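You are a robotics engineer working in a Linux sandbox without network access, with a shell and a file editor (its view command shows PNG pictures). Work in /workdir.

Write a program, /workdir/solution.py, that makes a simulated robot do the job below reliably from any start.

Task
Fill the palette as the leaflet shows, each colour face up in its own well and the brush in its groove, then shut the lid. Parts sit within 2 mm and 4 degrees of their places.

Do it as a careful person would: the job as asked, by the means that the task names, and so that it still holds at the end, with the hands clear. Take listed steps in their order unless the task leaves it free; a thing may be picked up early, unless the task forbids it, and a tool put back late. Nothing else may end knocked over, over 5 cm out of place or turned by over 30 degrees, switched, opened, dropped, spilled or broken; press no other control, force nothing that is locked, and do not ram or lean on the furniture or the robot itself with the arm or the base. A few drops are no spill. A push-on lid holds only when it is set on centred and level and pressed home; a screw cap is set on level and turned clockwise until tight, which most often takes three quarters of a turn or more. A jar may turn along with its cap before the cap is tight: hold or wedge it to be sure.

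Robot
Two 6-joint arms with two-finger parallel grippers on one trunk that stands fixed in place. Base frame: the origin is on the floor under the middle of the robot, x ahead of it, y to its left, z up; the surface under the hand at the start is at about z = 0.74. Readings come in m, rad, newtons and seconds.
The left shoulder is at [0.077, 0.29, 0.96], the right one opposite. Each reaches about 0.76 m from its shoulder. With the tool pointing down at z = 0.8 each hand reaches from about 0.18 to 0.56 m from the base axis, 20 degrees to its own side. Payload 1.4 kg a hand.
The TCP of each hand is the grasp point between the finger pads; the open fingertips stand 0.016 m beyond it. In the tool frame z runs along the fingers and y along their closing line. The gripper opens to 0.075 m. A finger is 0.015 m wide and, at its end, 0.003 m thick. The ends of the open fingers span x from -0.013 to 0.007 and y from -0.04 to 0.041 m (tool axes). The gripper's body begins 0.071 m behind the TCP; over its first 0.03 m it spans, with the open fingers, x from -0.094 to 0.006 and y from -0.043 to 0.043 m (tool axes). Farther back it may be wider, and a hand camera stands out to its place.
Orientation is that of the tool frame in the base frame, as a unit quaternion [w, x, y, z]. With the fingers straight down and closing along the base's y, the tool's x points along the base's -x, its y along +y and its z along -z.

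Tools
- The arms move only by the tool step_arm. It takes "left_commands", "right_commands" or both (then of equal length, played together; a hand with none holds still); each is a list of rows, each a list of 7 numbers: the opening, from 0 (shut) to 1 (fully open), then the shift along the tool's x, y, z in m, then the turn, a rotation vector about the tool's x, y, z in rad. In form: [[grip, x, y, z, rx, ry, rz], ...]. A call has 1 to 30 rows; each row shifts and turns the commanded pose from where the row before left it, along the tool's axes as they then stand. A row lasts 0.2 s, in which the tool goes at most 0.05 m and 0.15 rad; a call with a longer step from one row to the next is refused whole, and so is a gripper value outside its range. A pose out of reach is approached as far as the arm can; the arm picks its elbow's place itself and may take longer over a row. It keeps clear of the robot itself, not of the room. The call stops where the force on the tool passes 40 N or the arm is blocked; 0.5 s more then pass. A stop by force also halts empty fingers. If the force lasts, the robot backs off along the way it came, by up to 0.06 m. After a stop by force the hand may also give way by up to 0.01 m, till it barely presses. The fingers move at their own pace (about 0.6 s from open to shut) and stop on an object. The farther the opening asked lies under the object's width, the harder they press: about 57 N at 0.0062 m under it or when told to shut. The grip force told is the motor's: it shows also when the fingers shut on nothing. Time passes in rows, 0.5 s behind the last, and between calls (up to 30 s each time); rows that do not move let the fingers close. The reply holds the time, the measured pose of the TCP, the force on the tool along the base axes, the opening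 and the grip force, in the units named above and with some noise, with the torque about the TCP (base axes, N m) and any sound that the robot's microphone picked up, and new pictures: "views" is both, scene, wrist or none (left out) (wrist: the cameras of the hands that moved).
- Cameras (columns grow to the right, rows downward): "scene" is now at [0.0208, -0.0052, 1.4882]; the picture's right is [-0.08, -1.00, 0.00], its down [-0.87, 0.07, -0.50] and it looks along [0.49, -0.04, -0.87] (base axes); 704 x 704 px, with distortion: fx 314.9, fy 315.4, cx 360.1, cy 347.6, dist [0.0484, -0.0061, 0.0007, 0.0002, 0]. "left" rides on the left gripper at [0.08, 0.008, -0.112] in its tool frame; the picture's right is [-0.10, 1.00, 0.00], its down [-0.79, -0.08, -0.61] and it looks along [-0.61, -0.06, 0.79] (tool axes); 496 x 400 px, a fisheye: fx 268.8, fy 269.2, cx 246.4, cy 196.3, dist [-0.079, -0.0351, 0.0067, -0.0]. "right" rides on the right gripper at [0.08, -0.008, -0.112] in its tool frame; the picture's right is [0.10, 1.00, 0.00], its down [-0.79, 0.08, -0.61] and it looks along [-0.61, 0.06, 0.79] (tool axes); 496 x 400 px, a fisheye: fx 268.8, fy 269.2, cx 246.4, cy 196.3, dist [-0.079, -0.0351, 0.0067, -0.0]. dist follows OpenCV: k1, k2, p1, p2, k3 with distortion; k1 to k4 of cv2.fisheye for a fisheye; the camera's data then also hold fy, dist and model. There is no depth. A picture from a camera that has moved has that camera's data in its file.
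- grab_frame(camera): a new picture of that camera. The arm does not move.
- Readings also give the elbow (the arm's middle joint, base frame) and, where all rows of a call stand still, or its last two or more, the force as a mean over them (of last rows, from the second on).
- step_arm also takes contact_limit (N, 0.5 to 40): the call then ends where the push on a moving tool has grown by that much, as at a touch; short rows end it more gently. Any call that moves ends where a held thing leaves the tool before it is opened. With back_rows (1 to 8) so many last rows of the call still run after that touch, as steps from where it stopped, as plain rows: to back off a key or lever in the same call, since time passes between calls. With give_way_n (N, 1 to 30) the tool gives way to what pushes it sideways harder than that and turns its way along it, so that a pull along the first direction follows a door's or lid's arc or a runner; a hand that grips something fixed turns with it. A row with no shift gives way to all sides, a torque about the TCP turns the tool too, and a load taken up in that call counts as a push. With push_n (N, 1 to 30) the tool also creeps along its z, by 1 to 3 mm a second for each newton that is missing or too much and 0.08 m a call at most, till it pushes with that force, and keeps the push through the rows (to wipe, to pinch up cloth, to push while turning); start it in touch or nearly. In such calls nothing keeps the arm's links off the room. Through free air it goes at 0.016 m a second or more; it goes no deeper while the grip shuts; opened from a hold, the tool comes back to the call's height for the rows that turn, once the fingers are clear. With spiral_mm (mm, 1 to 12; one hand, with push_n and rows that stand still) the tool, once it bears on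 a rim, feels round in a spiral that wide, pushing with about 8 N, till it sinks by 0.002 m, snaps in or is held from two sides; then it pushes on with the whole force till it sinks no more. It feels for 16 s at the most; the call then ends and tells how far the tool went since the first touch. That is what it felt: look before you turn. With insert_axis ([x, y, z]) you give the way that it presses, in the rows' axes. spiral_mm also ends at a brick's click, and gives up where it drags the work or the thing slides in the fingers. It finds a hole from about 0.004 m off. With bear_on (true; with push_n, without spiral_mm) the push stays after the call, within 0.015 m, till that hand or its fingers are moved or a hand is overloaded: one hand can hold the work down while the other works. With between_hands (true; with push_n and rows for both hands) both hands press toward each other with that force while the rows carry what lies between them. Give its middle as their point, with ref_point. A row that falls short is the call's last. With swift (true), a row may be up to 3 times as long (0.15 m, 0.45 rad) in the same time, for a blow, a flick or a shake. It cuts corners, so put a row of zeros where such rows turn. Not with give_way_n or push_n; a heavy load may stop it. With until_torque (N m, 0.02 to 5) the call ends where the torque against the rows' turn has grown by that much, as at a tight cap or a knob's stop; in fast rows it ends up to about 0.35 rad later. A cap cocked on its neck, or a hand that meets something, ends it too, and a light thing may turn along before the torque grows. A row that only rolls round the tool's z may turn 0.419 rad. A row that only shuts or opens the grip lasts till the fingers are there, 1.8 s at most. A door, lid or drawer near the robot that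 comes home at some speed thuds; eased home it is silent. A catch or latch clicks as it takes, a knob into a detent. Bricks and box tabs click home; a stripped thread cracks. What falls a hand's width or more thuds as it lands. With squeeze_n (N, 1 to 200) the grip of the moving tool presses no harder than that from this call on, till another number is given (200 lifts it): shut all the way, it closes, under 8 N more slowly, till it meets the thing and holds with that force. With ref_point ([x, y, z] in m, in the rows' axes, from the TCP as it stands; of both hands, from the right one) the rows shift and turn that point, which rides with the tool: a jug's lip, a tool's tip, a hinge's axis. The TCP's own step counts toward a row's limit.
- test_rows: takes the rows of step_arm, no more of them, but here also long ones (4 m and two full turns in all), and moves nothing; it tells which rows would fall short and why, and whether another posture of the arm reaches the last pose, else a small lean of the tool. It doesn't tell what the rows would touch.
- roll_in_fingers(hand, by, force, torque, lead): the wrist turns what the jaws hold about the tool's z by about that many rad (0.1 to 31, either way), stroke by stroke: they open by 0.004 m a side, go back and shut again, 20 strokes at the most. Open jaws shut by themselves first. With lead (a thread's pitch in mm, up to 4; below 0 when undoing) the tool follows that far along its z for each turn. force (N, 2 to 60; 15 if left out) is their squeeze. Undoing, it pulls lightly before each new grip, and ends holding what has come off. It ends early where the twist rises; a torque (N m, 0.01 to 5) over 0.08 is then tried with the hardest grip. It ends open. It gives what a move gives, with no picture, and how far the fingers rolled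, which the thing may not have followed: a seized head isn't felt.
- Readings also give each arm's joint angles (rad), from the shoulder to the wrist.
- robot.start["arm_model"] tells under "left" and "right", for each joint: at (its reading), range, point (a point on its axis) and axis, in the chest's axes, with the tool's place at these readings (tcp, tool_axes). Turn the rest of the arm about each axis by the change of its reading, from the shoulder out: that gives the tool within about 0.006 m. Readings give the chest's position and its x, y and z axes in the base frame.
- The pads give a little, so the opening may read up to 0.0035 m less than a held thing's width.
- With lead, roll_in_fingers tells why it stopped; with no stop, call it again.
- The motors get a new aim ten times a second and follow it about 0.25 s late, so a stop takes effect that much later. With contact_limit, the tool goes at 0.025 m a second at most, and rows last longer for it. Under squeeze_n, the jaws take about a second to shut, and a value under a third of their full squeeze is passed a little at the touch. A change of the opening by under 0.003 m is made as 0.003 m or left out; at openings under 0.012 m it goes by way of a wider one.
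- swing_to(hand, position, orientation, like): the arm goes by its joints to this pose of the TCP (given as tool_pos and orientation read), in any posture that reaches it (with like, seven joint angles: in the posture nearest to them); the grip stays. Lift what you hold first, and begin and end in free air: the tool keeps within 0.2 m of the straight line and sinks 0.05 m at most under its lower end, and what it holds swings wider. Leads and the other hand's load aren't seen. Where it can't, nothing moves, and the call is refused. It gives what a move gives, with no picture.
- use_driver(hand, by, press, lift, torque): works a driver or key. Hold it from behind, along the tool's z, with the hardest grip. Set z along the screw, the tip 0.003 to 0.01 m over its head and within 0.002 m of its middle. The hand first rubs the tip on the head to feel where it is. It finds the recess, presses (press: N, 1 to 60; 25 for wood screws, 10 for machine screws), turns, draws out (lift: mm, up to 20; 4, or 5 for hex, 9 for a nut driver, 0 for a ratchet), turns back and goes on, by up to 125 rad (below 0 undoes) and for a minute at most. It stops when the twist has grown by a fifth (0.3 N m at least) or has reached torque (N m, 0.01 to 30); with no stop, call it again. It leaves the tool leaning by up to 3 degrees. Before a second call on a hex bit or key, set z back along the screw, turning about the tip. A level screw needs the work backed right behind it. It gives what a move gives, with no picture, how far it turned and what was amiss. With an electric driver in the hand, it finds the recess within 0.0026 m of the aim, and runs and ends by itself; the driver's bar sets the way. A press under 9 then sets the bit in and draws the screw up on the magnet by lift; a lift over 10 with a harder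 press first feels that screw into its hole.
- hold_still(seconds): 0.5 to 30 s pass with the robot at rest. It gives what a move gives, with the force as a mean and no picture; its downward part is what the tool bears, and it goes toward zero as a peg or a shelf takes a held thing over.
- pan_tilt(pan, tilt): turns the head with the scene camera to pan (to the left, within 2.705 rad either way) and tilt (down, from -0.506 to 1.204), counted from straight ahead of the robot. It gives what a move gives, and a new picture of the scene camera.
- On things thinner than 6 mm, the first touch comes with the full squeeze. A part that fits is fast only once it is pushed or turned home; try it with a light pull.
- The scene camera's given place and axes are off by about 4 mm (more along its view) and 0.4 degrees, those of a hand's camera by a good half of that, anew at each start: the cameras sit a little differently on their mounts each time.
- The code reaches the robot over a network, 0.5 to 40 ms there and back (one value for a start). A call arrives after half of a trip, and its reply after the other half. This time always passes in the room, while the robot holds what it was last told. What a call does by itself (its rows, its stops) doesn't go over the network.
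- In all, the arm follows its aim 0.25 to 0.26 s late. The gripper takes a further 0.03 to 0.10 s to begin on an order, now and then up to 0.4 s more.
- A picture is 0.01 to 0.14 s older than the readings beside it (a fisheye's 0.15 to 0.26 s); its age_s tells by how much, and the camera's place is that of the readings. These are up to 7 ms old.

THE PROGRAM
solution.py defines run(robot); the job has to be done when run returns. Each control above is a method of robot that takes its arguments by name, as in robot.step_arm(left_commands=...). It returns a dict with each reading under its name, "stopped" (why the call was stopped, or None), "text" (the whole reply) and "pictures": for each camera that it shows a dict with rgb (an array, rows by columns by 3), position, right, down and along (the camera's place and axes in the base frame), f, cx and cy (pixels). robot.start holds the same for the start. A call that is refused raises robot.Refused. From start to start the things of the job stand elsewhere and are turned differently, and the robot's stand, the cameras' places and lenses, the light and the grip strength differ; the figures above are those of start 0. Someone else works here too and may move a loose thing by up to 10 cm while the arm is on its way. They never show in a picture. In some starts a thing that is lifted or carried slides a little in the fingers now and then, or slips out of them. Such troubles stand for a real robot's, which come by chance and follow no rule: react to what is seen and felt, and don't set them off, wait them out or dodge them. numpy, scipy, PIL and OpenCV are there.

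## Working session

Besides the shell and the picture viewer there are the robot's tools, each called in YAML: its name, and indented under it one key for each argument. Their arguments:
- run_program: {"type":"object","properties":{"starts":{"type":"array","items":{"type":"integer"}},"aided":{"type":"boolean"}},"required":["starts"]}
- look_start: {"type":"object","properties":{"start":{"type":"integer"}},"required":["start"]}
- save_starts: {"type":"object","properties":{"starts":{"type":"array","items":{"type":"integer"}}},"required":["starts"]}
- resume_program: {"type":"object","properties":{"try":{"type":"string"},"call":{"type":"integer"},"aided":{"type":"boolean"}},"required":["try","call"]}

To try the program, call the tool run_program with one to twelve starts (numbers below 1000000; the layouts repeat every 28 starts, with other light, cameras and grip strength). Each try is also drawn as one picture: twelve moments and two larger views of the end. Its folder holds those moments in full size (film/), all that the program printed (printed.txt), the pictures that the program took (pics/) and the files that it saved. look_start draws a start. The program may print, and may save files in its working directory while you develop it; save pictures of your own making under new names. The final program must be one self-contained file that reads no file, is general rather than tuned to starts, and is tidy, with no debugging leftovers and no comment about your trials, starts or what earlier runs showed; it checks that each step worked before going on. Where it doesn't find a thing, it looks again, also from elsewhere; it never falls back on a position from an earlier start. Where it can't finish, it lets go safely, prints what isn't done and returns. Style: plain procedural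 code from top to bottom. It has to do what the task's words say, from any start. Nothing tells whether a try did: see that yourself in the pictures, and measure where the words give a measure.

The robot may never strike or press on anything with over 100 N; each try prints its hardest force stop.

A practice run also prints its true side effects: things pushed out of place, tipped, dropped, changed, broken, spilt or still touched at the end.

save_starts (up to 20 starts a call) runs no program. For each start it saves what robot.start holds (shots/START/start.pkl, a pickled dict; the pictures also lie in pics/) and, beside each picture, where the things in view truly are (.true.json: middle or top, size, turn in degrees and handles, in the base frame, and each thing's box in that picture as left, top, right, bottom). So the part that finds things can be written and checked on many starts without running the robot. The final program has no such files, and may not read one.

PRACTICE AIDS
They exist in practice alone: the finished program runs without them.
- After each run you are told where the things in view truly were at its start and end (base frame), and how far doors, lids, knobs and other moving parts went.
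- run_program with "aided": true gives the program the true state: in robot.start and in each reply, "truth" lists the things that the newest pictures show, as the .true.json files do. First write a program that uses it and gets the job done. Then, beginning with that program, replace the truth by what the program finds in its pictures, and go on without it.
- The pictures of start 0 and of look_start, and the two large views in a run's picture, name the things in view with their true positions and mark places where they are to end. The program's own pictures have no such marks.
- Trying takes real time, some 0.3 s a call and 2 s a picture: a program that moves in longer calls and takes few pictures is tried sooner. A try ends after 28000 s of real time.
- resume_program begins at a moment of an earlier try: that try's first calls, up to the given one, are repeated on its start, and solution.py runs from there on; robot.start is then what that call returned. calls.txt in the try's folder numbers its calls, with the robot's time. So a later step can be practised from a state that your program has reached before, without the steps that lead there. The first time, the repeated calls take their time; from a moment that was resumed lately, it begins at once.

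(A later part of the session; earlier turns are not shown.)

View /workdir/runs/029_start204/film.png

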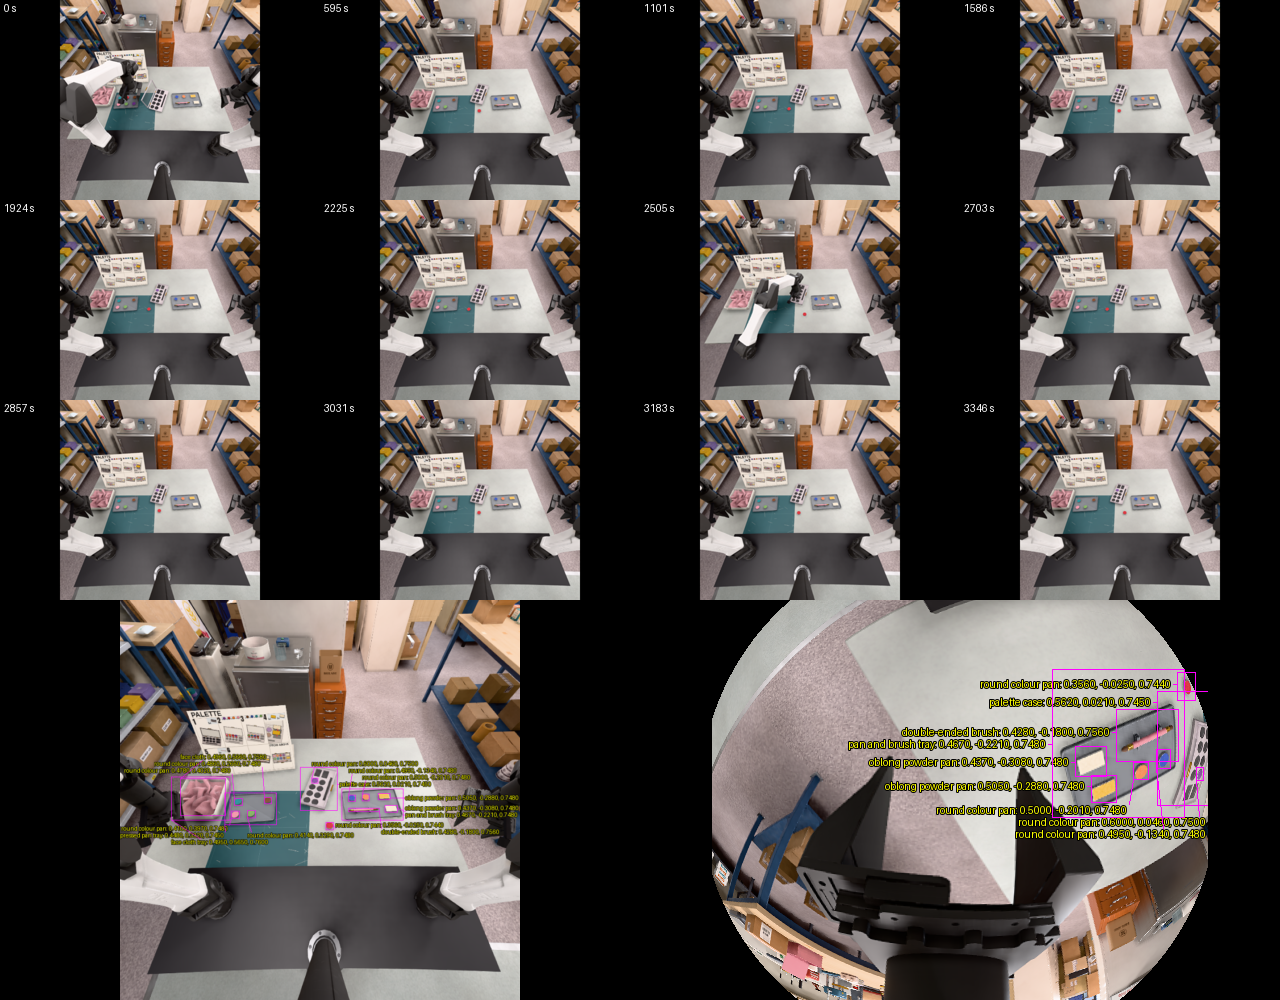

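```bash
cd /workdir; ls runs/029_start204 | head; ls runs/029_start204/pics | wc -l; ls runs/029_start204/pics | grep png | head -70 | tr '\n' ' '; head -c 700 runs/029_start204/calls.txt; echo; grep -n -i "stop" runs/029_start209/calls.txt | cut -c1-250 | head
```

```text
calls.txt
film
film.png
pics
printed.txt
solution.py
1008
000_left.png 000_right.png 000_scene.png 003_scene.png 004_left.png 006_left.png 007_left.png 010_right.png 012_right.png 013_right.png 016_right.png 021_right.png 025_right.png 052_scene.png 053_scene.png 054_left.png 061_left.png 065_left.png 074_left.png 075_left.png 091_left.png 094_scene.png 095_right.png 1003_left.png 1009_left.png 1017_left.png 1029_left.png 103_right.png 1047_left.png 1048_left.png 1053_left.png 1063_scene.png 1064_left.png 1069_left.png 106_right.png 1080_scene.png 1081_left.png 1085_left.png 1096_scene.png 1097_scene.png 1098_left.png 1104_left.png 1107_left.png 1117_left.png 1118_left.png 1121_left.png 1132_left.png 1138_left.png 1144_left.png 114_right.png 1152_left.png 115_right.png 1163_left.png 1181_left.png 1182_left.png 1186_left.png 1197_scene.png 1198_left.png 119_right.png 1203_left.png 1214_scene.png 1215_left.png 1220_left.png 1231_scene.png 1232_scene.png 1233_left.png 1238_left.png 1241_left.png 1246_left.png 1247_left.png 1 2.4 s step_arm
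2 4.1 s step_arm
3 5.2 s pan_tilt
4 13.0 s step_arm
5 15.4 s step_arm
6 18.8 s step_arm
7 21.7 s step_arm
8 25.4 s step_arm
9 27.8 s step_arm
10 31.2 s step_arm
11 34.0 s step_arm
12 40.8 s step_arm
13 42.0 s step_arm
14 42.8 s step_arm
15 43.5 s step_arm
16 44.5 s step_arm
17 45.3 s step_arm
18 46.0 s step_arm
19 47.0 s step_arm
20 47.8 s step_arm
21 48.6 s step_arm
22 51.1 s step_arm
23 52.1 s step_arm
24 52.8 s step_arm
25 53.6 s step_arm
26 54.3 s step_arm
27 55.1 s step_arm
28 55.8 s step_arm
29 56.7 s step_arm
30 57.4 s step_arm
31 58.2 s step_arm
32 58.9 s step_arm
33 59.7 s step_arm
34 60.4 s step_arm
35 61.2 s step_arm
36 61.9 s step_arm
37 62.7 s step_arm
38 64.0 s
```

```bash
cd /workdir; ls; cmp solution.py old/final_029.py && echo same; ls runs/029_start204; ls runs/029_start204/pics | head -80; cat runs/029_start204/printed.txt | head -50
```

```text
__pycache__
build.py
dev
old
pics
runs
shots
solution.py
src
start0
view
same
calls.txt
film
film.png
pics
printed.txt
solution.py
000_left.json
000_left.png
000_right.json
000_right.png
000_scene.json
000_scene.png
003_scene.json
003_scene.png
004_left.json
004_left.png
006_left.json
006_left.png
007_left.json
007_left.png
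010_right.json
010_right.png
012_right.json
012_right.png
013_right.json
013_right.png
016_right.json
016_right.png
021_right.json
021_right.png
025_right.json
025_right.png
052_scene.json
052_scene.png
053_scene.json
053_scene.png
054_left.json
054_left.png
061_left.json
061_left.png
065_left.json
065_left.png
074_left.json
074_left.png
075_left.json
075_left.png
091_left.json
091_left.png
094_scene.json
094_scene.png
095_right.json
095_right.png
1003_left.json
1003_left.png
1009_left.json
1009_left.png
1017_left.json
1017_left.png
1029_left.json
1029_left.png
103_right.json
103_right.png
1047_left.json
1047_left.png
1048_left.json
1048_left.png
1053_left.json
1053_left.png
1063_scene.json
1063_scene.png
1064_left.json
1064_left.png
1069_left.json
1069_left.png
106_right.json
106_right.png
1080_scene.json
1080_scene.png
1081_left.json
1081_left.png
1085_left.json
1085_left.png
1096_scene.json
1096_scene.png
1097_scene.json
1097_scene.png
Not done: red, orange, pink, brown, blue, teal, green, yellow, cream, brush, shutting the lid
```

```bash
cd /workdir; wc -l src/*.py; cat src/f_job.py
```

```text
  162 src/a_head.py
  425 src/b_see.py
  317 src/c_plan.py
  180 src/d_move.py
  294 src/e_look.py
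  413 src/f_job.py
   37 src/z_dev.py
 1828 total
# ---------------------------------------------------------------- taking and placing

def grasp_pose(hand, part, grasp, seen, on_case):
    """The tool's pose for taking the part, square to what it lies on."""
    normal = hand.case.pose[:3, 2] if on_case else seen[:3, 2] if tilt_of(seen) < 0.13 else UP
    if part.shape is BRUSH:
        normal = unit(UP - seen[:3, 0] * seen[2, 0])
    sideways = unit(np.cross(normal, seen[:3, 0]))
    position = seen[:3, 3]
    if on_case:
        too_low = part.shape.bite + 0.0005 - carry(inverse(hand.case.pose), position)[2]
        position = position + normal * (too_low if part.shape is BRUSH else max(too_low, 0))
    return frame(position, np.c_[np.cross(sideways, normal), sideways, normal]) @ grasp.tool


def take(job, hand, part, grasp):
    """Pick the part up; tells whether the hand now holds it."""
    on_case = part.loose
    opening = grasp.width + (0.008 if on_case else 0.012)
    pose = best_taking(job, hand, part, grasp)[1]
    part.failed.append(pose @ grasp.tool)
    above = stand_off(hand, job.case, pose @ grasp.tool, opening, 0.045)
    if not travel(job, hand, job.case, above, grip=opening, look=True):
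        return False
    if on_case and not see_case(job, hand, search=True):
        return False
    if on_case and part.shape is not BRUSH:
        check_seat(job, hand, part)
    seen = None if part.placed else see_part(job, hand, part, pose)
    if seen is None:
        part.missed.append(pose)
        return False
    part.missed = []
    say("skew", six(inverse(pose) @ seen), "aim", aim_of(hand, above).round(2))  #DEV
    case = hand.case if on_case else SimpleNamespace(
        pose=shifted(job.case.pose, seen[:3, 3] - pose[:3, 3]), lid=job.case.lid)
    if not np.isfinite(awkwardness(hand, case, grasp_pose(hand, part, grasp, seen, on_case)[None], opening)[0]):
        say("pick infeasible")  #DEV
        return False
    seen = come_round(job, hand, part, grasp, seen, on_case)
    if seen is not None:
        move(job, hand, grip=0, rest=7, squeeze_n=SQUEEZE, look=True)
        hand.held, hand.grasp = part, SimpleNamespace(**{**vars(grasp), "tool": inverse(seen) @ hand.reading})
        if abs(hand.opening - grasp.width) > 0.004 or not see_held(hand):
            say("BAD GRIP", hand.opening)  #DEV
            hand.held = None
            move(job, hand, grip=opening, rest=3)
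        else:
            part.loose = False
            say("shut", hand.opening, six(grasp.tool @ inverse(hand.grasp.tool)), "range %.1f" % hand.dev_range)  #DEV
    back_off(job, hand, case)
    return still_held(hand)


def feel_face(job, hand, part, grasp, seen):
    """Touch the ground beside the pan, which tells its height better than the camera does.

    Gives a point on its face and its normal, or None. A finger that stops high may stand
    on a tray's rim, so the jaws are then narrowed for a second, firmer touch.
    """
    pose = grasp_pose(hand, part, grasp, seen, False)
    normal = seen[:3, 2] if tilt_of(seen) < 0.13 else UP
    for again in (False, True):
        if again:
            relax(job, hand, 1.0)
            if settle(job, hand, shifted(pose, 0.007 * UP), (0.001, 0.002), in_air=True):
                return None
            move(job, hand, grip=grasp.width + 0.005, rest=3)
        beside = pose[:3, 3] - hand.reading[:3, 3]
        if not touch_down(job, hand, beside * [0.7, 0.7, 1] - 0.005 * UP, 0.02, stalls=1 + again):
            say("NO TOUCH")  #DEV
            return None
        face = lowest_tip(hand, normal) + normal * (part.shape.height + 0.0004)
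        if (face - seen[:3, 3]) @ normal < (0.0065 if again else 0.003):
            return face, normal
        say("STOPPED HIGH %.1f" % ((face - seen[:3, 3]) @ normal * 1000), hand.force, (strain_of(hand) * 1000).round(1))  #DEV
    return None


def come_round(job, hand, part, grasp, seen, on_case):
    """Bring the open fingers round the part; gives its pose, or None if that fails."""
    def goal():
        return grasp_pose(hand, part, grasp, seen, on_case)

    def look_again(point=None, normal=None):
        move(job, hand, look=True)
        now = track_part(hand, part, seen, loose_slack(part.shape))
        if now is None or part.shape is BRUSH:
            return now
        if on_case:
            return pose_on_case(hand, part, now) if see_case(job, hand) else None
        return now if point is None else on_ray(hand.view, now, point, normal)

    if settle(job, hand, shifted(goal(), 0.011 * UP), (0.002, 0.002), in_air=True):
        return None
    seen = look_again()
    if seen is not None and part.shape is not BRUSH and not on_case:
        face = feel_face(job, hand, part, grasp, seen)
        if face is None:
            return None
        dev_before = seen  #DEV
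        seen = look_again(*face)
        say("touch", None if seen is None else six(inverse(dev_before) @ seen), "F", hand.force[2], "cmd", ((hand.command - hand.reading)[:3, 3] * 1000).round(1))  #DEV
        relax(job, hand, 1.0)
    for _ in range(3):
        if seen is None or settle(job, hand, goal(), (0.0012, 0.0009)):
            return None
        seen = look_again(seen[:3, 3])
        if seen is not None:
            miss = (carry(hand.reading, TIP) - carry(goal(), TIP)) @ seen[:3, :3]
            say("round", (miss * 1000).round(1), SETTLE[-2:])  #DEV
            if np.hypot(*miss[:2]) < 0.002 and abs(miss[2]) < 0.0013:
                return seen
    return None


def still_held(hand):
    if hand.held and hand.opening < hand.grasp.width - 0.004:
        say("SLIPPED OUT", hand.held.name, hand.reading[:3, 3].round(3))  #DEV
        hand.held = None
    return hand.held is not None


def let_go(job, hand, case):
    relax(job, hand)
    move(job, hand, grip=hand.grasp.width + 0.005, rest=3)
    hand.held = None
    back_off(job, hand, case, look=True)


def set_down(job, hand):
    """Leave the held part on bare table, to be taken afresh."""
    part = hand.held
    for _ in range(2):
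        pose = plan_set_down(job, hand)
        say("set down at", aim_of(hand, pose).round(2))  #DEV
        if travel(job, hand, job.case, shifted(pose, CARRY_HEIGHT * UP)) or not still_held(hand):
            break
        back_off(job, hand, job.case)
    if still_held(hand):
        touch_down(job, hand, (0.012 - CARRY_HEIGHT) * UP, 0.06)
        part.pose, part.failed = hand.reading @ inverse(hand.grasp.tool), []
        part.set_downs += 1
        let_go(job, hand, job.case)


def approach_well(job, hand):
    """Carry the part to a look at the case from near its well; gives its angle there, or None."""
    part, angle = hand.held, None
    for _ in range(4):
        cost, best = best_entry(hand, hand.case, part, hand.grasp, angle)
        if not np.isfinite(cost):
            say("entry infeasible")  #DEV
            return None
        if angle is not None and abs(wrap(best - angle)) < 0.2:
            return best
        angle = best
        pose = hand.case.pose @ laid_on_rim(part, angle) @ hand.grasp.tool
        above = stand_off(hand, hand.case, pose, hand.opening, CARRY_HEIGHT - 0.004)
        arrived = travel(job, hand, hand.case, above, look=True)
        if not still_held(hand) or (arrived and not see_held(hand)):
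            return None
        if not (arrived and case_is_near(job, hand)):
            angle = None
            if not survey(job):
                return None
        else:  #DEV
            say("case skew", six(inverse(job.case.pose) @ hand.case.pose), "%.2f" % hand.dev_share, "aim", aim_of(hand, above).round(2), "cost %.1f" % cost)  #DEV
    return None


def ways_home(hand, angle):
    """Along which ways, in the case's frame, a finger and then the shut tips are to push the held part home.

    A way that is not needed is zero.
    """
    part = hand.held
    forward, left, _ = turn(UP * (angle + hand.grasp.turn)).T
    sideways = left * np.copysign(part.shape is not BRUSH, left[1])
    if part.shape is ROUND:
        return sideways, np.zeros(3)
    return sideways, min(forward, -forward, key=lambda way: plan_push(hand, hand.case, part, way, ASIDE)[0] - way[1])


def dev_off(hand, angle):  #DEV
    tip = carry(inverse(hand.case.pose), lowest_tip(hand, hand.case.pose[:3, 2]))[2]  #DEV
    return six(inverse(hand.case.pose @ laid_on_rim(hand.held, 0)) @ hand.reading @ inverse(hand.grasp.tool) @ flat_frame(0, 0, 0, -angle)) + " tip %.1f range %.1f share %.2f room %.0f" % (tip * 1000, hand.dev_range, hand.dev_share, 1000 * lid_room(hand.case, hand.reading[None], hull_points(hand.opening))[0])  #DEV
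def lay_on_rim(job, hand, angle, offset):
    """Lower the held part onto its well's rim, so far off its middle; tells whether that worked."""
    def goal(gap):
        return hand.case.pose @ laid_on_rim(hand.held, angle, offset + gap * UP) @ hand.grasp.tool

    for gap, slack in [(0.01, (0.002, 0.002))] + [(0.004, (0.001, 0.0015))] * 3:
        if settle(job, hand, goal(gap), slack, in_air=True):
            return False
        move(job, hand, look=True)
        if not (see_held(hand) and see_case(job, hand)):
            return False
        if gap < 0.005 and np.linalg.norm(carry(goal(gap), TIP)[:2] - carry(hand.reading, TIP)[:2]) < 0.0015:
            break
    return not settle(job, hand, goal(0.001), (0.001, 0.001), tries=6)


def lower_fingers(job, hand, pose, opening):
    """Bring the fingers down to this pose in the case's frame, looking on the way; tells whether they got there."""
    above = stand_off(hand, hand.case, hand.case.pose @ pose, opening, CARRY_HEIGHT)
    if not (travel(job, hand, hand.case, above, grip=opening, look=True) and case_is_near(job, hand)):
        return False
    for rise in (0.014, 0.008):
        before = hand.case.pose
        if settle(job, hand, shifted(before @ pose, rise * UP), (0.002, 0.002), in_air=True):
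            return False
        move(job, hand, look=True)
        if not (see_case(job, hand) and close_to(hand.case.pose, before, 0.008, 0.05)):
            return False
    return not settle(job, hand, hand.case.pose @ pose, (0.002, 0.001), tries=6)


def push_home(job, hand, part, way, short):
    """Push a part that lies so short of its well along way with the shut fingertips."""
    cost, pose = plan_push(hand, hand.case, part, way, short)
    say("push", part.name, way.round(1), "%.1f cost %.1f" % (short * 1000, cost), aim_of(hand, hand.case.pose @ pose).round(2), "askew %.0f" % np.degrees(wrap(yaw_of(pose @ frame(axes=POINTING_DOWN)) - np.arctan2(way[1], way[0]))))  #DEV
    if not np.isfinite(cost):
        return
    if lower_fingers(job, hand, shifted(pose, -(short + 0.004) * way), 0):
        sweep(job, hand, shifted(pose, 0.005 * way), way)
        move(job, hand, look=True)  #DEV
        say("pushed", " ".join(hand.dev_seq), dev_truth(part))  #DEV
    back_off(job, hand, hand.case)


def work_in(job, hand, part, way):
    """Push the part, which the hand has just left at its well, till it is seen to be seated."""
    lookout, opening, short = inverse(hand.case.pose) @ hand.command, hand.grip, ASIDE
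    for _ in range(4):
        if way.any():
            push_home(job, hand, part, way, short)
            if part.shape is not BRUSH:
                travel(job, hand, hand.case, hand.case.pose @ lookout, grip=opening, look=True)
        off = check_seat(job, hand, part)
        if part.placed or off is None or np.linalg.norm(off[:2, 3]) > 0.015:
            return
        way, short = way_to_seat(part, off)


def insert(job, hand):
    """Put the held part into its well.

    The arm cannot hit a well that is so tight. So the part is laid on the rim, a little aside,
    and pushed across: it tips into the well, whose wall then guides it home.
    """
    part = hand.held
    for _ in range(3):
        angle = approach_well(job, hand)
        if angle is None:
            return
        sideways, lengthways = ways_home(hand, angle)
        if lay_on_rim(job, hand, angle, -ASIDE * (sideways + lengthways)):
            say("laid", sideways.round(1), lengthways.round(1), dev_off(hand, angle), SETTLE[-3:])  #DEV
            move(job, hand, grip=hand.grasp.width + 0.005, rest=3)
            hand.held, part.pose, part.loose = None, job.case.pose @ seat_of(part), True
            move(job, hand, look=True)  #DEV
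            say("released", dev_truth(part))  #DEV
            if sideways.any():
                end = laid_on_rim(part, angle, 0.005 * sideways - ASIDE * lengthways) @ hand.grasp.tool
                sweep(job, hand, end, sideways)
                move(job, hand, look=True)  #DEV
                say("swept", " ".join(hand.dev_seq), dev_truth(part))  #DEV
            back_off(job, hand, hand.case, look=True)
            work_in(job, hand, part, lengthways)
            return
        back_off(job, hand, hand.case)
        if not still_held(hand):
            return


def pull_case_nearer(job):
    """Pinch a wall of the case and draw it a little toward the robot."""
    cost, pinch, hand = min(((*plan_case_pull(job, hand), hand) for hand in job.hands), key=lambda plan: plan[0])
    say("PULL", hand.name, cost, six(pinch))  #DEV
    if not np.isfinite(cost):
        return
    if lower_fingers(job, hand, pinch, WALL_OPENING):
        move(job, hand, grip=0, rest=7, squeeze_n=SQUEEZE)
        start = hand.reading
        say("pinched", hand.opening)  #DEV
        for _ in range(30 if hand.opening > 0.003 else 0):
            job.pulled = True
            gone = hand.reading[:3, 3] - start[:3, 3]
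            say("  ", (gone * 1000).round(1), (strain_of(hand) * 1000).round(), hand.opening, hand.force)  #DEV
            if gone @ unit(CASE_PULL) > np.linalg.norm(CASE_PULL) or hand.opening < 0.003:
                break
            step = 0.004 * unit(CASE_PULL) - np.clip(0.5 * (gone[2] - 0.001), -0.002, 0.002) * UP
            if move(job, hand, [shifted(hand.command, step)]):
                break
        relax(job, hand, 0.8)
        move(job, hand, grip=WALL_OPENING, rest=3)
        job.case = hand.case = SimpleNamespace(
            pose=shifted(job.case.pose, (hand.reading - start)[:3, 3] * [1, 1, 0]), lid=job.case.lid)
    back_off(job, hand, hand.case)


def bring_within_reach(job):
    """Pull the case nearer if a step is hard to reach and that helps; a second time only if it must be."""
    for _ in range(3):
        if job.in_reach is job.case:
            return
        cost = hardest_step(job, np.zeros(3))
        say("hardest %.1f" % cost)  #DEV
        if cost > HOPELESS_COST or (cost > HARD_COST and not job.pulled and hardest_step(job, CASE_PULL) < 0.8 * cost):
            pull_case_nearer(job)
            survey(job)
        else:
            job.in_reach = job.case


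def transfer(job, part, search):
    """One go at bringing the part into its well, or at least to a better place for that."""
    bring_within_reach(job)
    found = survey(job, part)
    if search or not found:
        found = note_place(job, part, find_part_from_hands(job, part)) or found
    if found and part.shape is BRUSH and part.loose:
        check_seat(job, None, part)
        found = not part.placed and survey(job, part)
    plan = plan_transfer(job, part) if found else None
    if plan is None:
        say("no plan")  #DEV
        return
    hand, grasp, stop_over = plan
    say("==", part.name, hand.name, "turn %.1f" % grasp.turn, "lean %.0f" % np.degrees(np.arccos(-grasp.tool[2, 2])), "stop" * int(stop_over), job.dev_costs)  #DEV
    if take(job, hand, part, grasp) and not stop_over:
        insert(job, hand)
    if still_held(hand):
        set_down(job, hand)


# ---------------------------------------------------------------- the lid

def shut_lid(job):
    """Lead the lid down from behind and press it till its catch clicks."""
    if not survey(job):
        return False
    case = job.case
    cost, aims, hand = best_lid_push(job, case)
    behind = shifted(aim_poses(aims[0])[0], 0.025 * case.pose[:3, 1])
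    say("lid", hand.name, "%.1f" % cost, aims[0].round(2))  #DEV
    if not (np.isfinite(cost) and travel(job, hand, case, stand_off(hand, case, behind, 0, 0.05), grip=0)):
        return False
    job.scene = head_view(job.robot.grab_frame(camera="scene")["pictures"]["scene"])
    dev_scene(job.scene)  #DEV
    now = find_case_from_head(job)
    if now is not None and not close_to(now, case.pose, 0.015, 0.1):
        return False
    hand.heard = ""
    move(job, hand, [behind], pace=0.008)
    move(job, hand, aim_poses(aims[:-2]), pace=0.008)
    down = SimpleNamespace(pose=case.pose, lid=0.0)
    presses = np.array([[*carry(case.pose, [x, -0.045, 0.025]), aims[-1, 3], lean, 0]
                        for x in np.arange(-0.06, 0.061, 0.02) for lean in np.radians(np.arange(0, 41, 5))])
    costs = awkwardness(hand, down, aim_poses(presses), 0)
    costs += 20 * abs(carry(inverse(case.pose), presses[:, :3])[:, 0])
    move(job, hand, aim_poses(presses[costs.argmin()]), pace=0.01)
    for _ in range(30):
        if move(job, hand, [shifted(hand.command, -0.004 * UP)], rest=2) or "click" in hand.heard:
            break
    say("pressed", hand.force, hand.heard)  #DEV
    back_off(job, hand, down)
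    if "click" in hand.heard:
        job.case = down
    return job.case is down


# ---------------------------------------------------------------- the job

def fill(job):
    """Bring the parts into their wells in the leaflet's order; tells whether all are in."""
    for part in job.parts:
        for go in range(MOST_TRIES):
            if not part.placed:
                transfer(job, part, search=go % 5 == 4)
                dev_save()  #DEV
        if not part.placed:
            return False
    return True


def run(robot):
    parts = [SimpleNamespace(name=name, shape=shape, well=well, colour=colour, pose=None,
                             placed=False, loose=False, failed=[], missed=[], set_downs=0)
             for name, (shape, well, colour) in LEAFLET.items()]
    hands = [new_hand(robot.start, "left", 1), new_hand(robot.start, "right", -1)]
    job = SimpleNamespace(robot=robot, hands=hands, parts=parts, scene=None,
                          case=None, case_score=0, in_reach=None, pulled=False)
    if not survey(job):
        print("Nothing is done: the palette was not found.")
        return
    for hand in hands:
        calibrate(job, hand)
    filled = fill(job)
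    if filled and survey(job):
        for part in parts:
            if well_is_empty(job, part):
                say("NOT IN WELL?", part.name)  #DEV
                part.placed, part.loose = False, True
        filled = fill(job)
    shut = filled and any(shut_lid(job) for _ in range(3))
    for hand in hands:
        park(job, hand)
    survey(job)  #DEV
    dev_save()  #DEV
    if not shut:
        print("Not done:", ", ".join([part.name for part in parts if not part.placed] + ["shutting the lid"]))
```

```bash
cd /workdir; cat src/a_head.py src/d_move.py
```

```text
"""Fill the make-up palette as its leaflet shows, then shut the lid.

The head camera finds the things roughly. Each grasp and each insertion is then
steered by the hand's own camera, by fitting the known outlines of the parts and
of the wells to its picture, because the arm's readings are too far off for it.
"""
from types import SimpleNamespace

import cv2
import numpy as np
from scipy.sparse.csgraph import dijkstra
from scipy.spatial.transform import Rotation

# ---------------------------------------------------------------- the things

TABLE_Z = 0.74
CASE_HALF = np.array([0.116, 0.060])
CASE_HEIGHT = 0.011
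HINGE_Y = 0.063
LID_LENGTH = 0.126
LID_THICKNESS = 0.008
LID_OPEN = np.radians(108)

# Half lengths of a part, of its coloured face and of its well. A part's frame lies in
# the middle of its face, that of the brush on its axis, so high over its underside.
# It looks the same at all its turns, and can be taken across at all its grip_turns.
ROUND = SimpleNamespace(half=(0.016, 0.016), face=(0.0153, 0.0153), well=(0.0164, 0.0164),
                        height=0.0075, seated=0.002, lying=0.0115, bite=0.004,
                        turns=np.radians(np.arange(0, 360, 10)), grip_turns=(0,))
OBLONG = SimpleNamespace(half=(0.024, 0.015), face=(0.0233, 0.0143), well=(0.0245, 0.0155),
                         height=0.0075, seated=0.002, lying=0.0115, bite=0.004,
                         turns=np.radians([0, 180]), grip_turns=(0, np.pi / 2))
BRUSH = SimpleNamespace(half=(0.070, 0.005), face=(0.045, 0.005), well=(0.0714, 0.006),
                        height=0.005, seated=0.0, lying=0.016, bite=0.003,
                        turns=np.radians([0, 180]), grip_turns=(0,))

# What the leaflet shows, in its order. Places are in the case's frame: on its top face,
# with x toward the oblong wells and y toward the hinge. Colours are relative to the table's.
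LEAFLET = {
    "purple": (ROUND, (0.029, 0.036), (0.67, 0.38, 0.85)),
    "red": (ROUND, (-0.011, 0.036), (1.01, 0.26, 0.31)),
    "orange": (ROUND, (-0.051, 0.036), (1.18, 0.76, 0.55)),
    "pink": (ROUND, (-0.091, 0.036), (1.19, 0.77, 0.89)),
    "brown": (ROUND, (0.029, -0.004), (0.64, 0.40, 0.26)),
    "blue": (ROUND, (-0.011, -0.004), (0.32, 0.46, 0.94)),
    "teal": (ROUND, (-0.051, -0.004), (0.24, 0.78, 0.84)),
    "green": (ROUND, (-0.091, -0.004), (0.68, 0.90, 0.53)),
    "yellow": (OBLONG, (0.083, -0.004), (1.25, 1.03, 0.53)),
    "cream": (OBLONG, (0.083, 0.036), (1.30, 1.22, 1.12)),
    "brush": (BRUSH, (0.0, -0.041), (1.19, 0.77, 0.89)),
}
CASE_COLOUR = (1.10, 1.02, 1.08)
WELL_COLOUR = (0.25, 0.24, 0.25)

# ---------------------------------------------------------------- the hand

FULL_OPENING = 0.075
TIP_FRONT, TIP_BACK, TIP_END = 0.007, -0.0036, 0.0142
TIP = np.array([0.005, 0.0, 0.0162])
WRIST = np.array([-0.0435, 0.0, -0.167])
SHOULDER_OFFSET, UPPER_ARM, FOREARM, WRIST_LINK = 0.02, 0.264, 0.2524, 0.0737
WRIST_BEND_LIMIT, WRIST_TURN_LIMIT = 1.775, 2.059
TRUNK_FRONT, TRUNK_TOP = 0.166, 1.0
POINTING_DOWN = np.diag([-1.0, 1.0, -1.0])
UP = np.array([0.0, 0.0, 1.0])
MOST_LEAN = np.radians(47)
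STOP_OVER_COST = 2.0
HARD_COST, HOPELESS_COST = 11.0, 40.0
CASE_PULL = np.array([-0.04, 0.0, 0.0])
WALL_OPENING = 0.022
CARRY_HEIGHT = 0.036
ASIDE = 0.004
PUSH_HEIGHT = 0.0035
LEVEL, CENTRED = 0.09, 0.0022
OVER_THE_LID = 0.915
SQUEEZE = 40
MOST_TRIES = 20
AIM_SCALE = np.array([1, 1, 1, 0.12, 0.15, 0.15])
ALL_YAWS = np.radians(np.arange(0, 180, 7.5))

# How far, in pixels, the rounds of a fit look for edges.
NARROW = (5, 3, 1.5, 1.5)
WIDE = (12, 8, 5, 3, 1.5, 1.5)


# ---------------------------------------------------------------- geometry

def turn(vector):
    return cv2.Rodrigues(np.asarray(vector, float))[0]


def frame(position=(0, 0, 0), axes=None):
    pose = np.eye(4)
    pose[:3, 3] = position
    if axes is not None:
        pose[:3, :3] = axes
    return pose


def flat_frame(x, y, z, yaw=0.0):
    return frame((x, y, z), turn(UP * yaw))


def inverse(pose):
    return frame(-pose[:3, :3].T @ pose[:3, 3], pose[:3, :3].T)


def carry(pose, points):
    return np.asarray(points) @ pose[:3, :3].T + pose[:3, 3]


def shifted(pose, shift):
    return frame(shift) @ pose


def yaw_of(pose):
    return np.arctan2(pose[1, 0], pose[0, 0])


def tilt_of(pose):
    return np.arccos(np.clip(pose[2, 2], -1, 1))


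def wrap(angle, period=2 * np.pi):
    return (angle + period / 2) % period - period / 2


def unit(vectors):
    return vectors / (np.linalg.norm(vectors, axis=-1, keepdims=True) + 1e-12)


def box_points(xs, ys, zs):
    return np.array(np.meshgrid(xs, ys, zs), float).reshape(3, -1).T


def outline(shape, half, spacing=0.003):
    """Points on a circle or rectangle round the origin, and their outward normals."""
    if shape is ROUND:
        angles = np.linspace(0, 2 * np.pi, int(2 * np.pi * half[0] / spacing), endpoint=False)
        normals = np.c_[np.cos(angles), np.sin(angles), 0 * angles]
        return normals * half[0], normals
    points, normals = [], []
    for axis in (0, 1):
        reach = half[1 - axis] - 0.002
        for sign in (-1, 1):
            for along in np.linspace(-reach, reach, int(2 * reach / spacing) + 2):
                points.append(np.eye(3)[axis] * sign * half[axis] + np.eye(3)[1 - axis] * along)
                normals.append(np.eye(3)[axis] * sign)
    return np.array(points), np.array(normals)


def covers(shape, half, x, y):
    if shape is ROUND:
        return np.hypot(x, y) <= half[0]
    return (abs(x) <= half[0]) & (abs(y) <= half[1])


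def seat_of(part):
    """Where the part belongs, in the case's frame."""
    return flat_frame(*part.well, part.shape.seated)


# ---------------------------------------------------------------- moving

def read_hand(hand, reply):
    w, x, y, z = reply[hand.name + "_orientation"]
    hand.reading = frame(reply[hand.name + "_tool_pos"], Rotation.from_quat([x, y, z, w]).as_matrix())
    hand.opening = reply[hand.name + "_opening"]
    hand.force = np.array(reply[hand.name + "_ft_force"])  #DEV


def new_hand(start, name, side):
    hand = SimpleNamespace(name=name, side=side, white=np.ones(3, np.float32),
                           shoulder=np.add(start["chest position"], [0.06, 0.3 * side, 0]),
                           grip=FULL_OPENING, sag=np.zeros(3), held=None, grasp=None, view=None, case=None, heard="")
    read_hand(hand, start)
    hand.command = hand.reading
    hand.mount = inverse(hand.reading) @ given_camera(start["pictures"][name])
    hand.given_mount = hand.mount; hand.dev_range = 0  #DEV
    return hand


def between(start, goal, pace):
    """Poses from start to goal, no farther apart than pace or than a row may turn."""
    step = inverse(start) @ goal
    spin = Rotation.from_matrix(step[:3, :3]).as_rotvec()
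    count = int(max(np.linalg.norm(step[:3, 3]) / pace, np.linalg.norm(spin) / 0.14)) + 1
    return [start @ frame(step[:3, 3] * i / count, turn(spin * i / count)) for i in range(1, count + 1)]


def move(job, hand, poses=(), grip=None, pace=0.03, rest=0, look=False, **options):
    """Lead the tool through these poses; gives the reason if it was stopped on the way."""
    hand.grip = hand.grip if grip is None else min(grip, FULL_OPENING)
    steps = []
    for goal in poses:
        for pose in between(hand.command, goal, pace):
            step = inverse(hand.command) @ pose
            # The robot reads four decimals, so the command is tracked with the same rounding.
            steps.append(np.r_[step[:3, 3], Rotation.from_matrix(step[:3, :3]).as_rotvec()].round(4))
            hand.command = hand.command @ frame(steps[-1][:3], turn(steps[-1][3:]))
    steps += [np.zeros(6)] * max(rest, 2 * look, not steps)
    rows = [[hand.grip / FULL_OPENING, *step.tolist()] for step in steps]
    stopped = None
    while rows and not stopped:
        batch, rows = rows[:30], rows[30:]
        views = {"views": "wrist"} if look and not rows else {}
        try:
            reply = job.robot.step_arm(**{hand.name + "_commands": batch}, **views, **options)
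        except job.robot.Refused:
            reply, stopped = {}, "refused"
            break
        read_hand(hand, reply)
        stopped = reply["stopped"] or ("out of reach" if "out of reach" in reply["text"] else None)
        hand.heard += " ".join(line for line in reply["text"].splitlines() if line.startswith("heard"))
        dev_call(hand, reply, options)  #DEV
    if stopped:
        hand.command = hand.reading
    if look:
        pictures = reply.get("pictures") or job.robot.grab_frame(camera=hand.name)["pictures"]
        hand.view = hand_view(hand, pictures[hand.name])
        dev_view(hand)  #DEV
    return stopped


def travel(job, hand, case, goal, **options):
    """Go to the pose goal round the lid; tells whether the tool got there."""
    points = hull_points(max(hand.opening, options.get("grip", 0)))
    if hand.held:
        points = np.vstack([points, carry(inverse(hand.grasp.tool), body_points(hand.held.shape))])
    route = find_route(hand, case, aim_of(hand, hand.command), aim_of(hand, goal), points)
    if route is None:
        say("NO ROUTE", aim_of(hand, hand.command).round(3), aim_of(hand, goal).round(3))  #DEV
        return False
    dev_note("route", route=route)  #DEV
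    pace = 0.022 if hand.held else 0.032
    aims = np.vstack([aims_between(a, b, pace) for a, b in zip(route, route[1:])])
    stopped = move(job, hand, aim_poses(aims), pace=0.04, **options)
    hand.sag = hand.sag + strain_of(hand)
    return not stopped


def settle(job, hand, goal, slack, tries=10, in_air=False):
    """Bring the tool's reading within slack (sideways, up or down) of goal.

    The joints stick and then jump, so the command is nudged until they come to rest well.
    In free air this also shows how far the arm sags. Gives the reason if the arm was stopped.
    """
    position = hand.command[:3, 3] + 0.7 * (goal[:3, 3] - hand.reading[:3, 3])
    twist = Rotation.from_matrix(goal[:3, :3] @ hand.reading[:3, :3].T).as_rotvec()
    axes = turn(twist * (np.linalg.norm(twist) > 0.012)) @ hand.command[:3, :3]
    position += (hand.command[:3, :3] - axes) @ TIP - (hand.reading[:3, :3] - goal[:3, :3]) @ TIP * 0.7
    strains = []
    SETTLE.append(0)  #DEV
    for _ in range(tries):
        stopped = move(job, hand, [frame(position, axes)], pace=0.01)
        strains.append(strain_of(hand))
        SETTLE[-1] += 1  #DEV
        if stopped or np.linalg.norm(strains[-1]) > 0.02:
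            say("SETTLE STOP", stopped, strains[-1].round(3))  #DEV
            return stopped or "blocked"
        miss = carry(goal, TIP) - carry(hand.reading, TIP)
        if np.hypot(*miss[:2]) < slack[0] and abs(miss[2]) < slack[1]:
            break
        position = position + np.clip(0.6 * miss, -0.003, 0.003)
    if in_air:
        hand.sag = hand.sag + np.mean(strains, 0)
    return None


def strain_of(hand):
    """How far the command lies from where the soft arm has got to, beyond its sag in free air."""
    return hand.command[:3, 3] - hand.reading[:3, 3] - hand.sag


def relax(job, hand, share=0.5):
    """Take some strain out of the joints, so that they do not jump at the next touch."""
    move(job, hand, [shifted(hand.command, -share * strain_of(hand))])


def touch_down(job, hand, shift, deepest, stalls=1):
    """Shift the tool, then lower it in small steps; tells whether something stopped it lightly."""
    if move(job, hand, [shifted(hand.command, shift)], pace=0.004):
        return False
    stalled = 0
    for _ in range(int(deepest / 0.003)):
        height = carry(hand.reading, TIP)[2]
        if move(job, hand, [shifted(hand.command, -0.003 * UP)], pace=0.002):
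            return False
        sunk = height - carry(hand.reading, TIP)[2]
        if sunk > 0.002:
            hand.sag = hand.sag + strain_of(hand) * UP
        stalled = stalled + 1 if sunk < 0.0007 and strain_of(hand)[2] < -0.0035 else 0
        if stalled == stalls or strain_of(hand)[2] < -0.014:
            return True
    return False


def lowest_tip(hand, normal):
    """The point of the fingertips that lies farthest against normal."""
    tips = carry(hand.reading, box_points([0.0, TIP_FRONT], [-hand.opening / 2, hand.opening / 2], [TIP[2]]))
    return tips[np.argmin(tips @ normal)]


def sweep(job, hand, end, way):
    """Move the fingertips just over the case's face along way, up to end or till they are held back.

    The joints stick and jump, so they go in small steps, and slowly while their height is wrong.
    """
    case = hand.case.pose
    axes, goal = case[:3, :3], carry(end, TIP)
    hand.dev_seq = []  #DEV
    for _ in range(24):
        off = carry(inverse(case) @ hand.reading, TIP) - goal
        off[2] = carry(inverse(case), lowest_tip(hand, axes[:, 2]))[2] - PUSH_HEIGHT
        pull = strain_of(hand) @ axes
        hand.dev_seq.append("(%.1f %.1f %.1f|%.0f %.0f %.0f)" % (*np.array([off, pull]).dot(np.c_[way, np.cross(UP, way), UP]).ravel() * 1000,))  #DEV
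        if off @ way > 0 or (off + pull) @ way > 0.007:
            break
        step = np.clip(pull - 0.7 * off, -0.007, 0.007) - pull
        step += ((0.002 if abs(off[2]) < 0.0018 else 0.0006) - step @ way) * way
        if move(job, hand, [shifted(hand.command, axes @ step)]):
            break
    move(job, hand, [shifted(hand.command, -(0.004 + strain_of(hand) @ axes @ way) * axes @ way)])


def back_off(job, hand, case, **options):
    """Rise from the work to carrying height: first straight up, then where there is most room."""
    move(job, hand, [shifted(hand.command, 0.015 * UP - strain_of(hand))], pace=0.008)
    move(job, hand, [stand_off(hand, case, hand.command, hand.opening, CARRY_HEIGHT - 0.015)], pace=0.008, **options)


def park(job, hand):
    """Put the hand high and aside, out of the head camera's way."""
    now = aim_of(hand, hand.command)
    aim = np.array([0.25, 0.45 * hand.side, 0.93, 0.5 * hand.side, 0, 0])
    if np.linalg.norm((aim - now) * AIM_SCALE) < 0.01:
        return
    if now[2] > OVER_THE_LID and not job.case:
        move(job, hand, aim_poses(aims_between(now, aim, 0.03)))
    elif job.case and not travel(job, hand, job.case, aim_poses(aim)[0]):
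        move(job, hand, [stand_off(hand, job.case, hand.command, hand.opening, 0.01)], pace=0.008)
        travel(job, hand, job.case, aim_poses(aim)[0])
```

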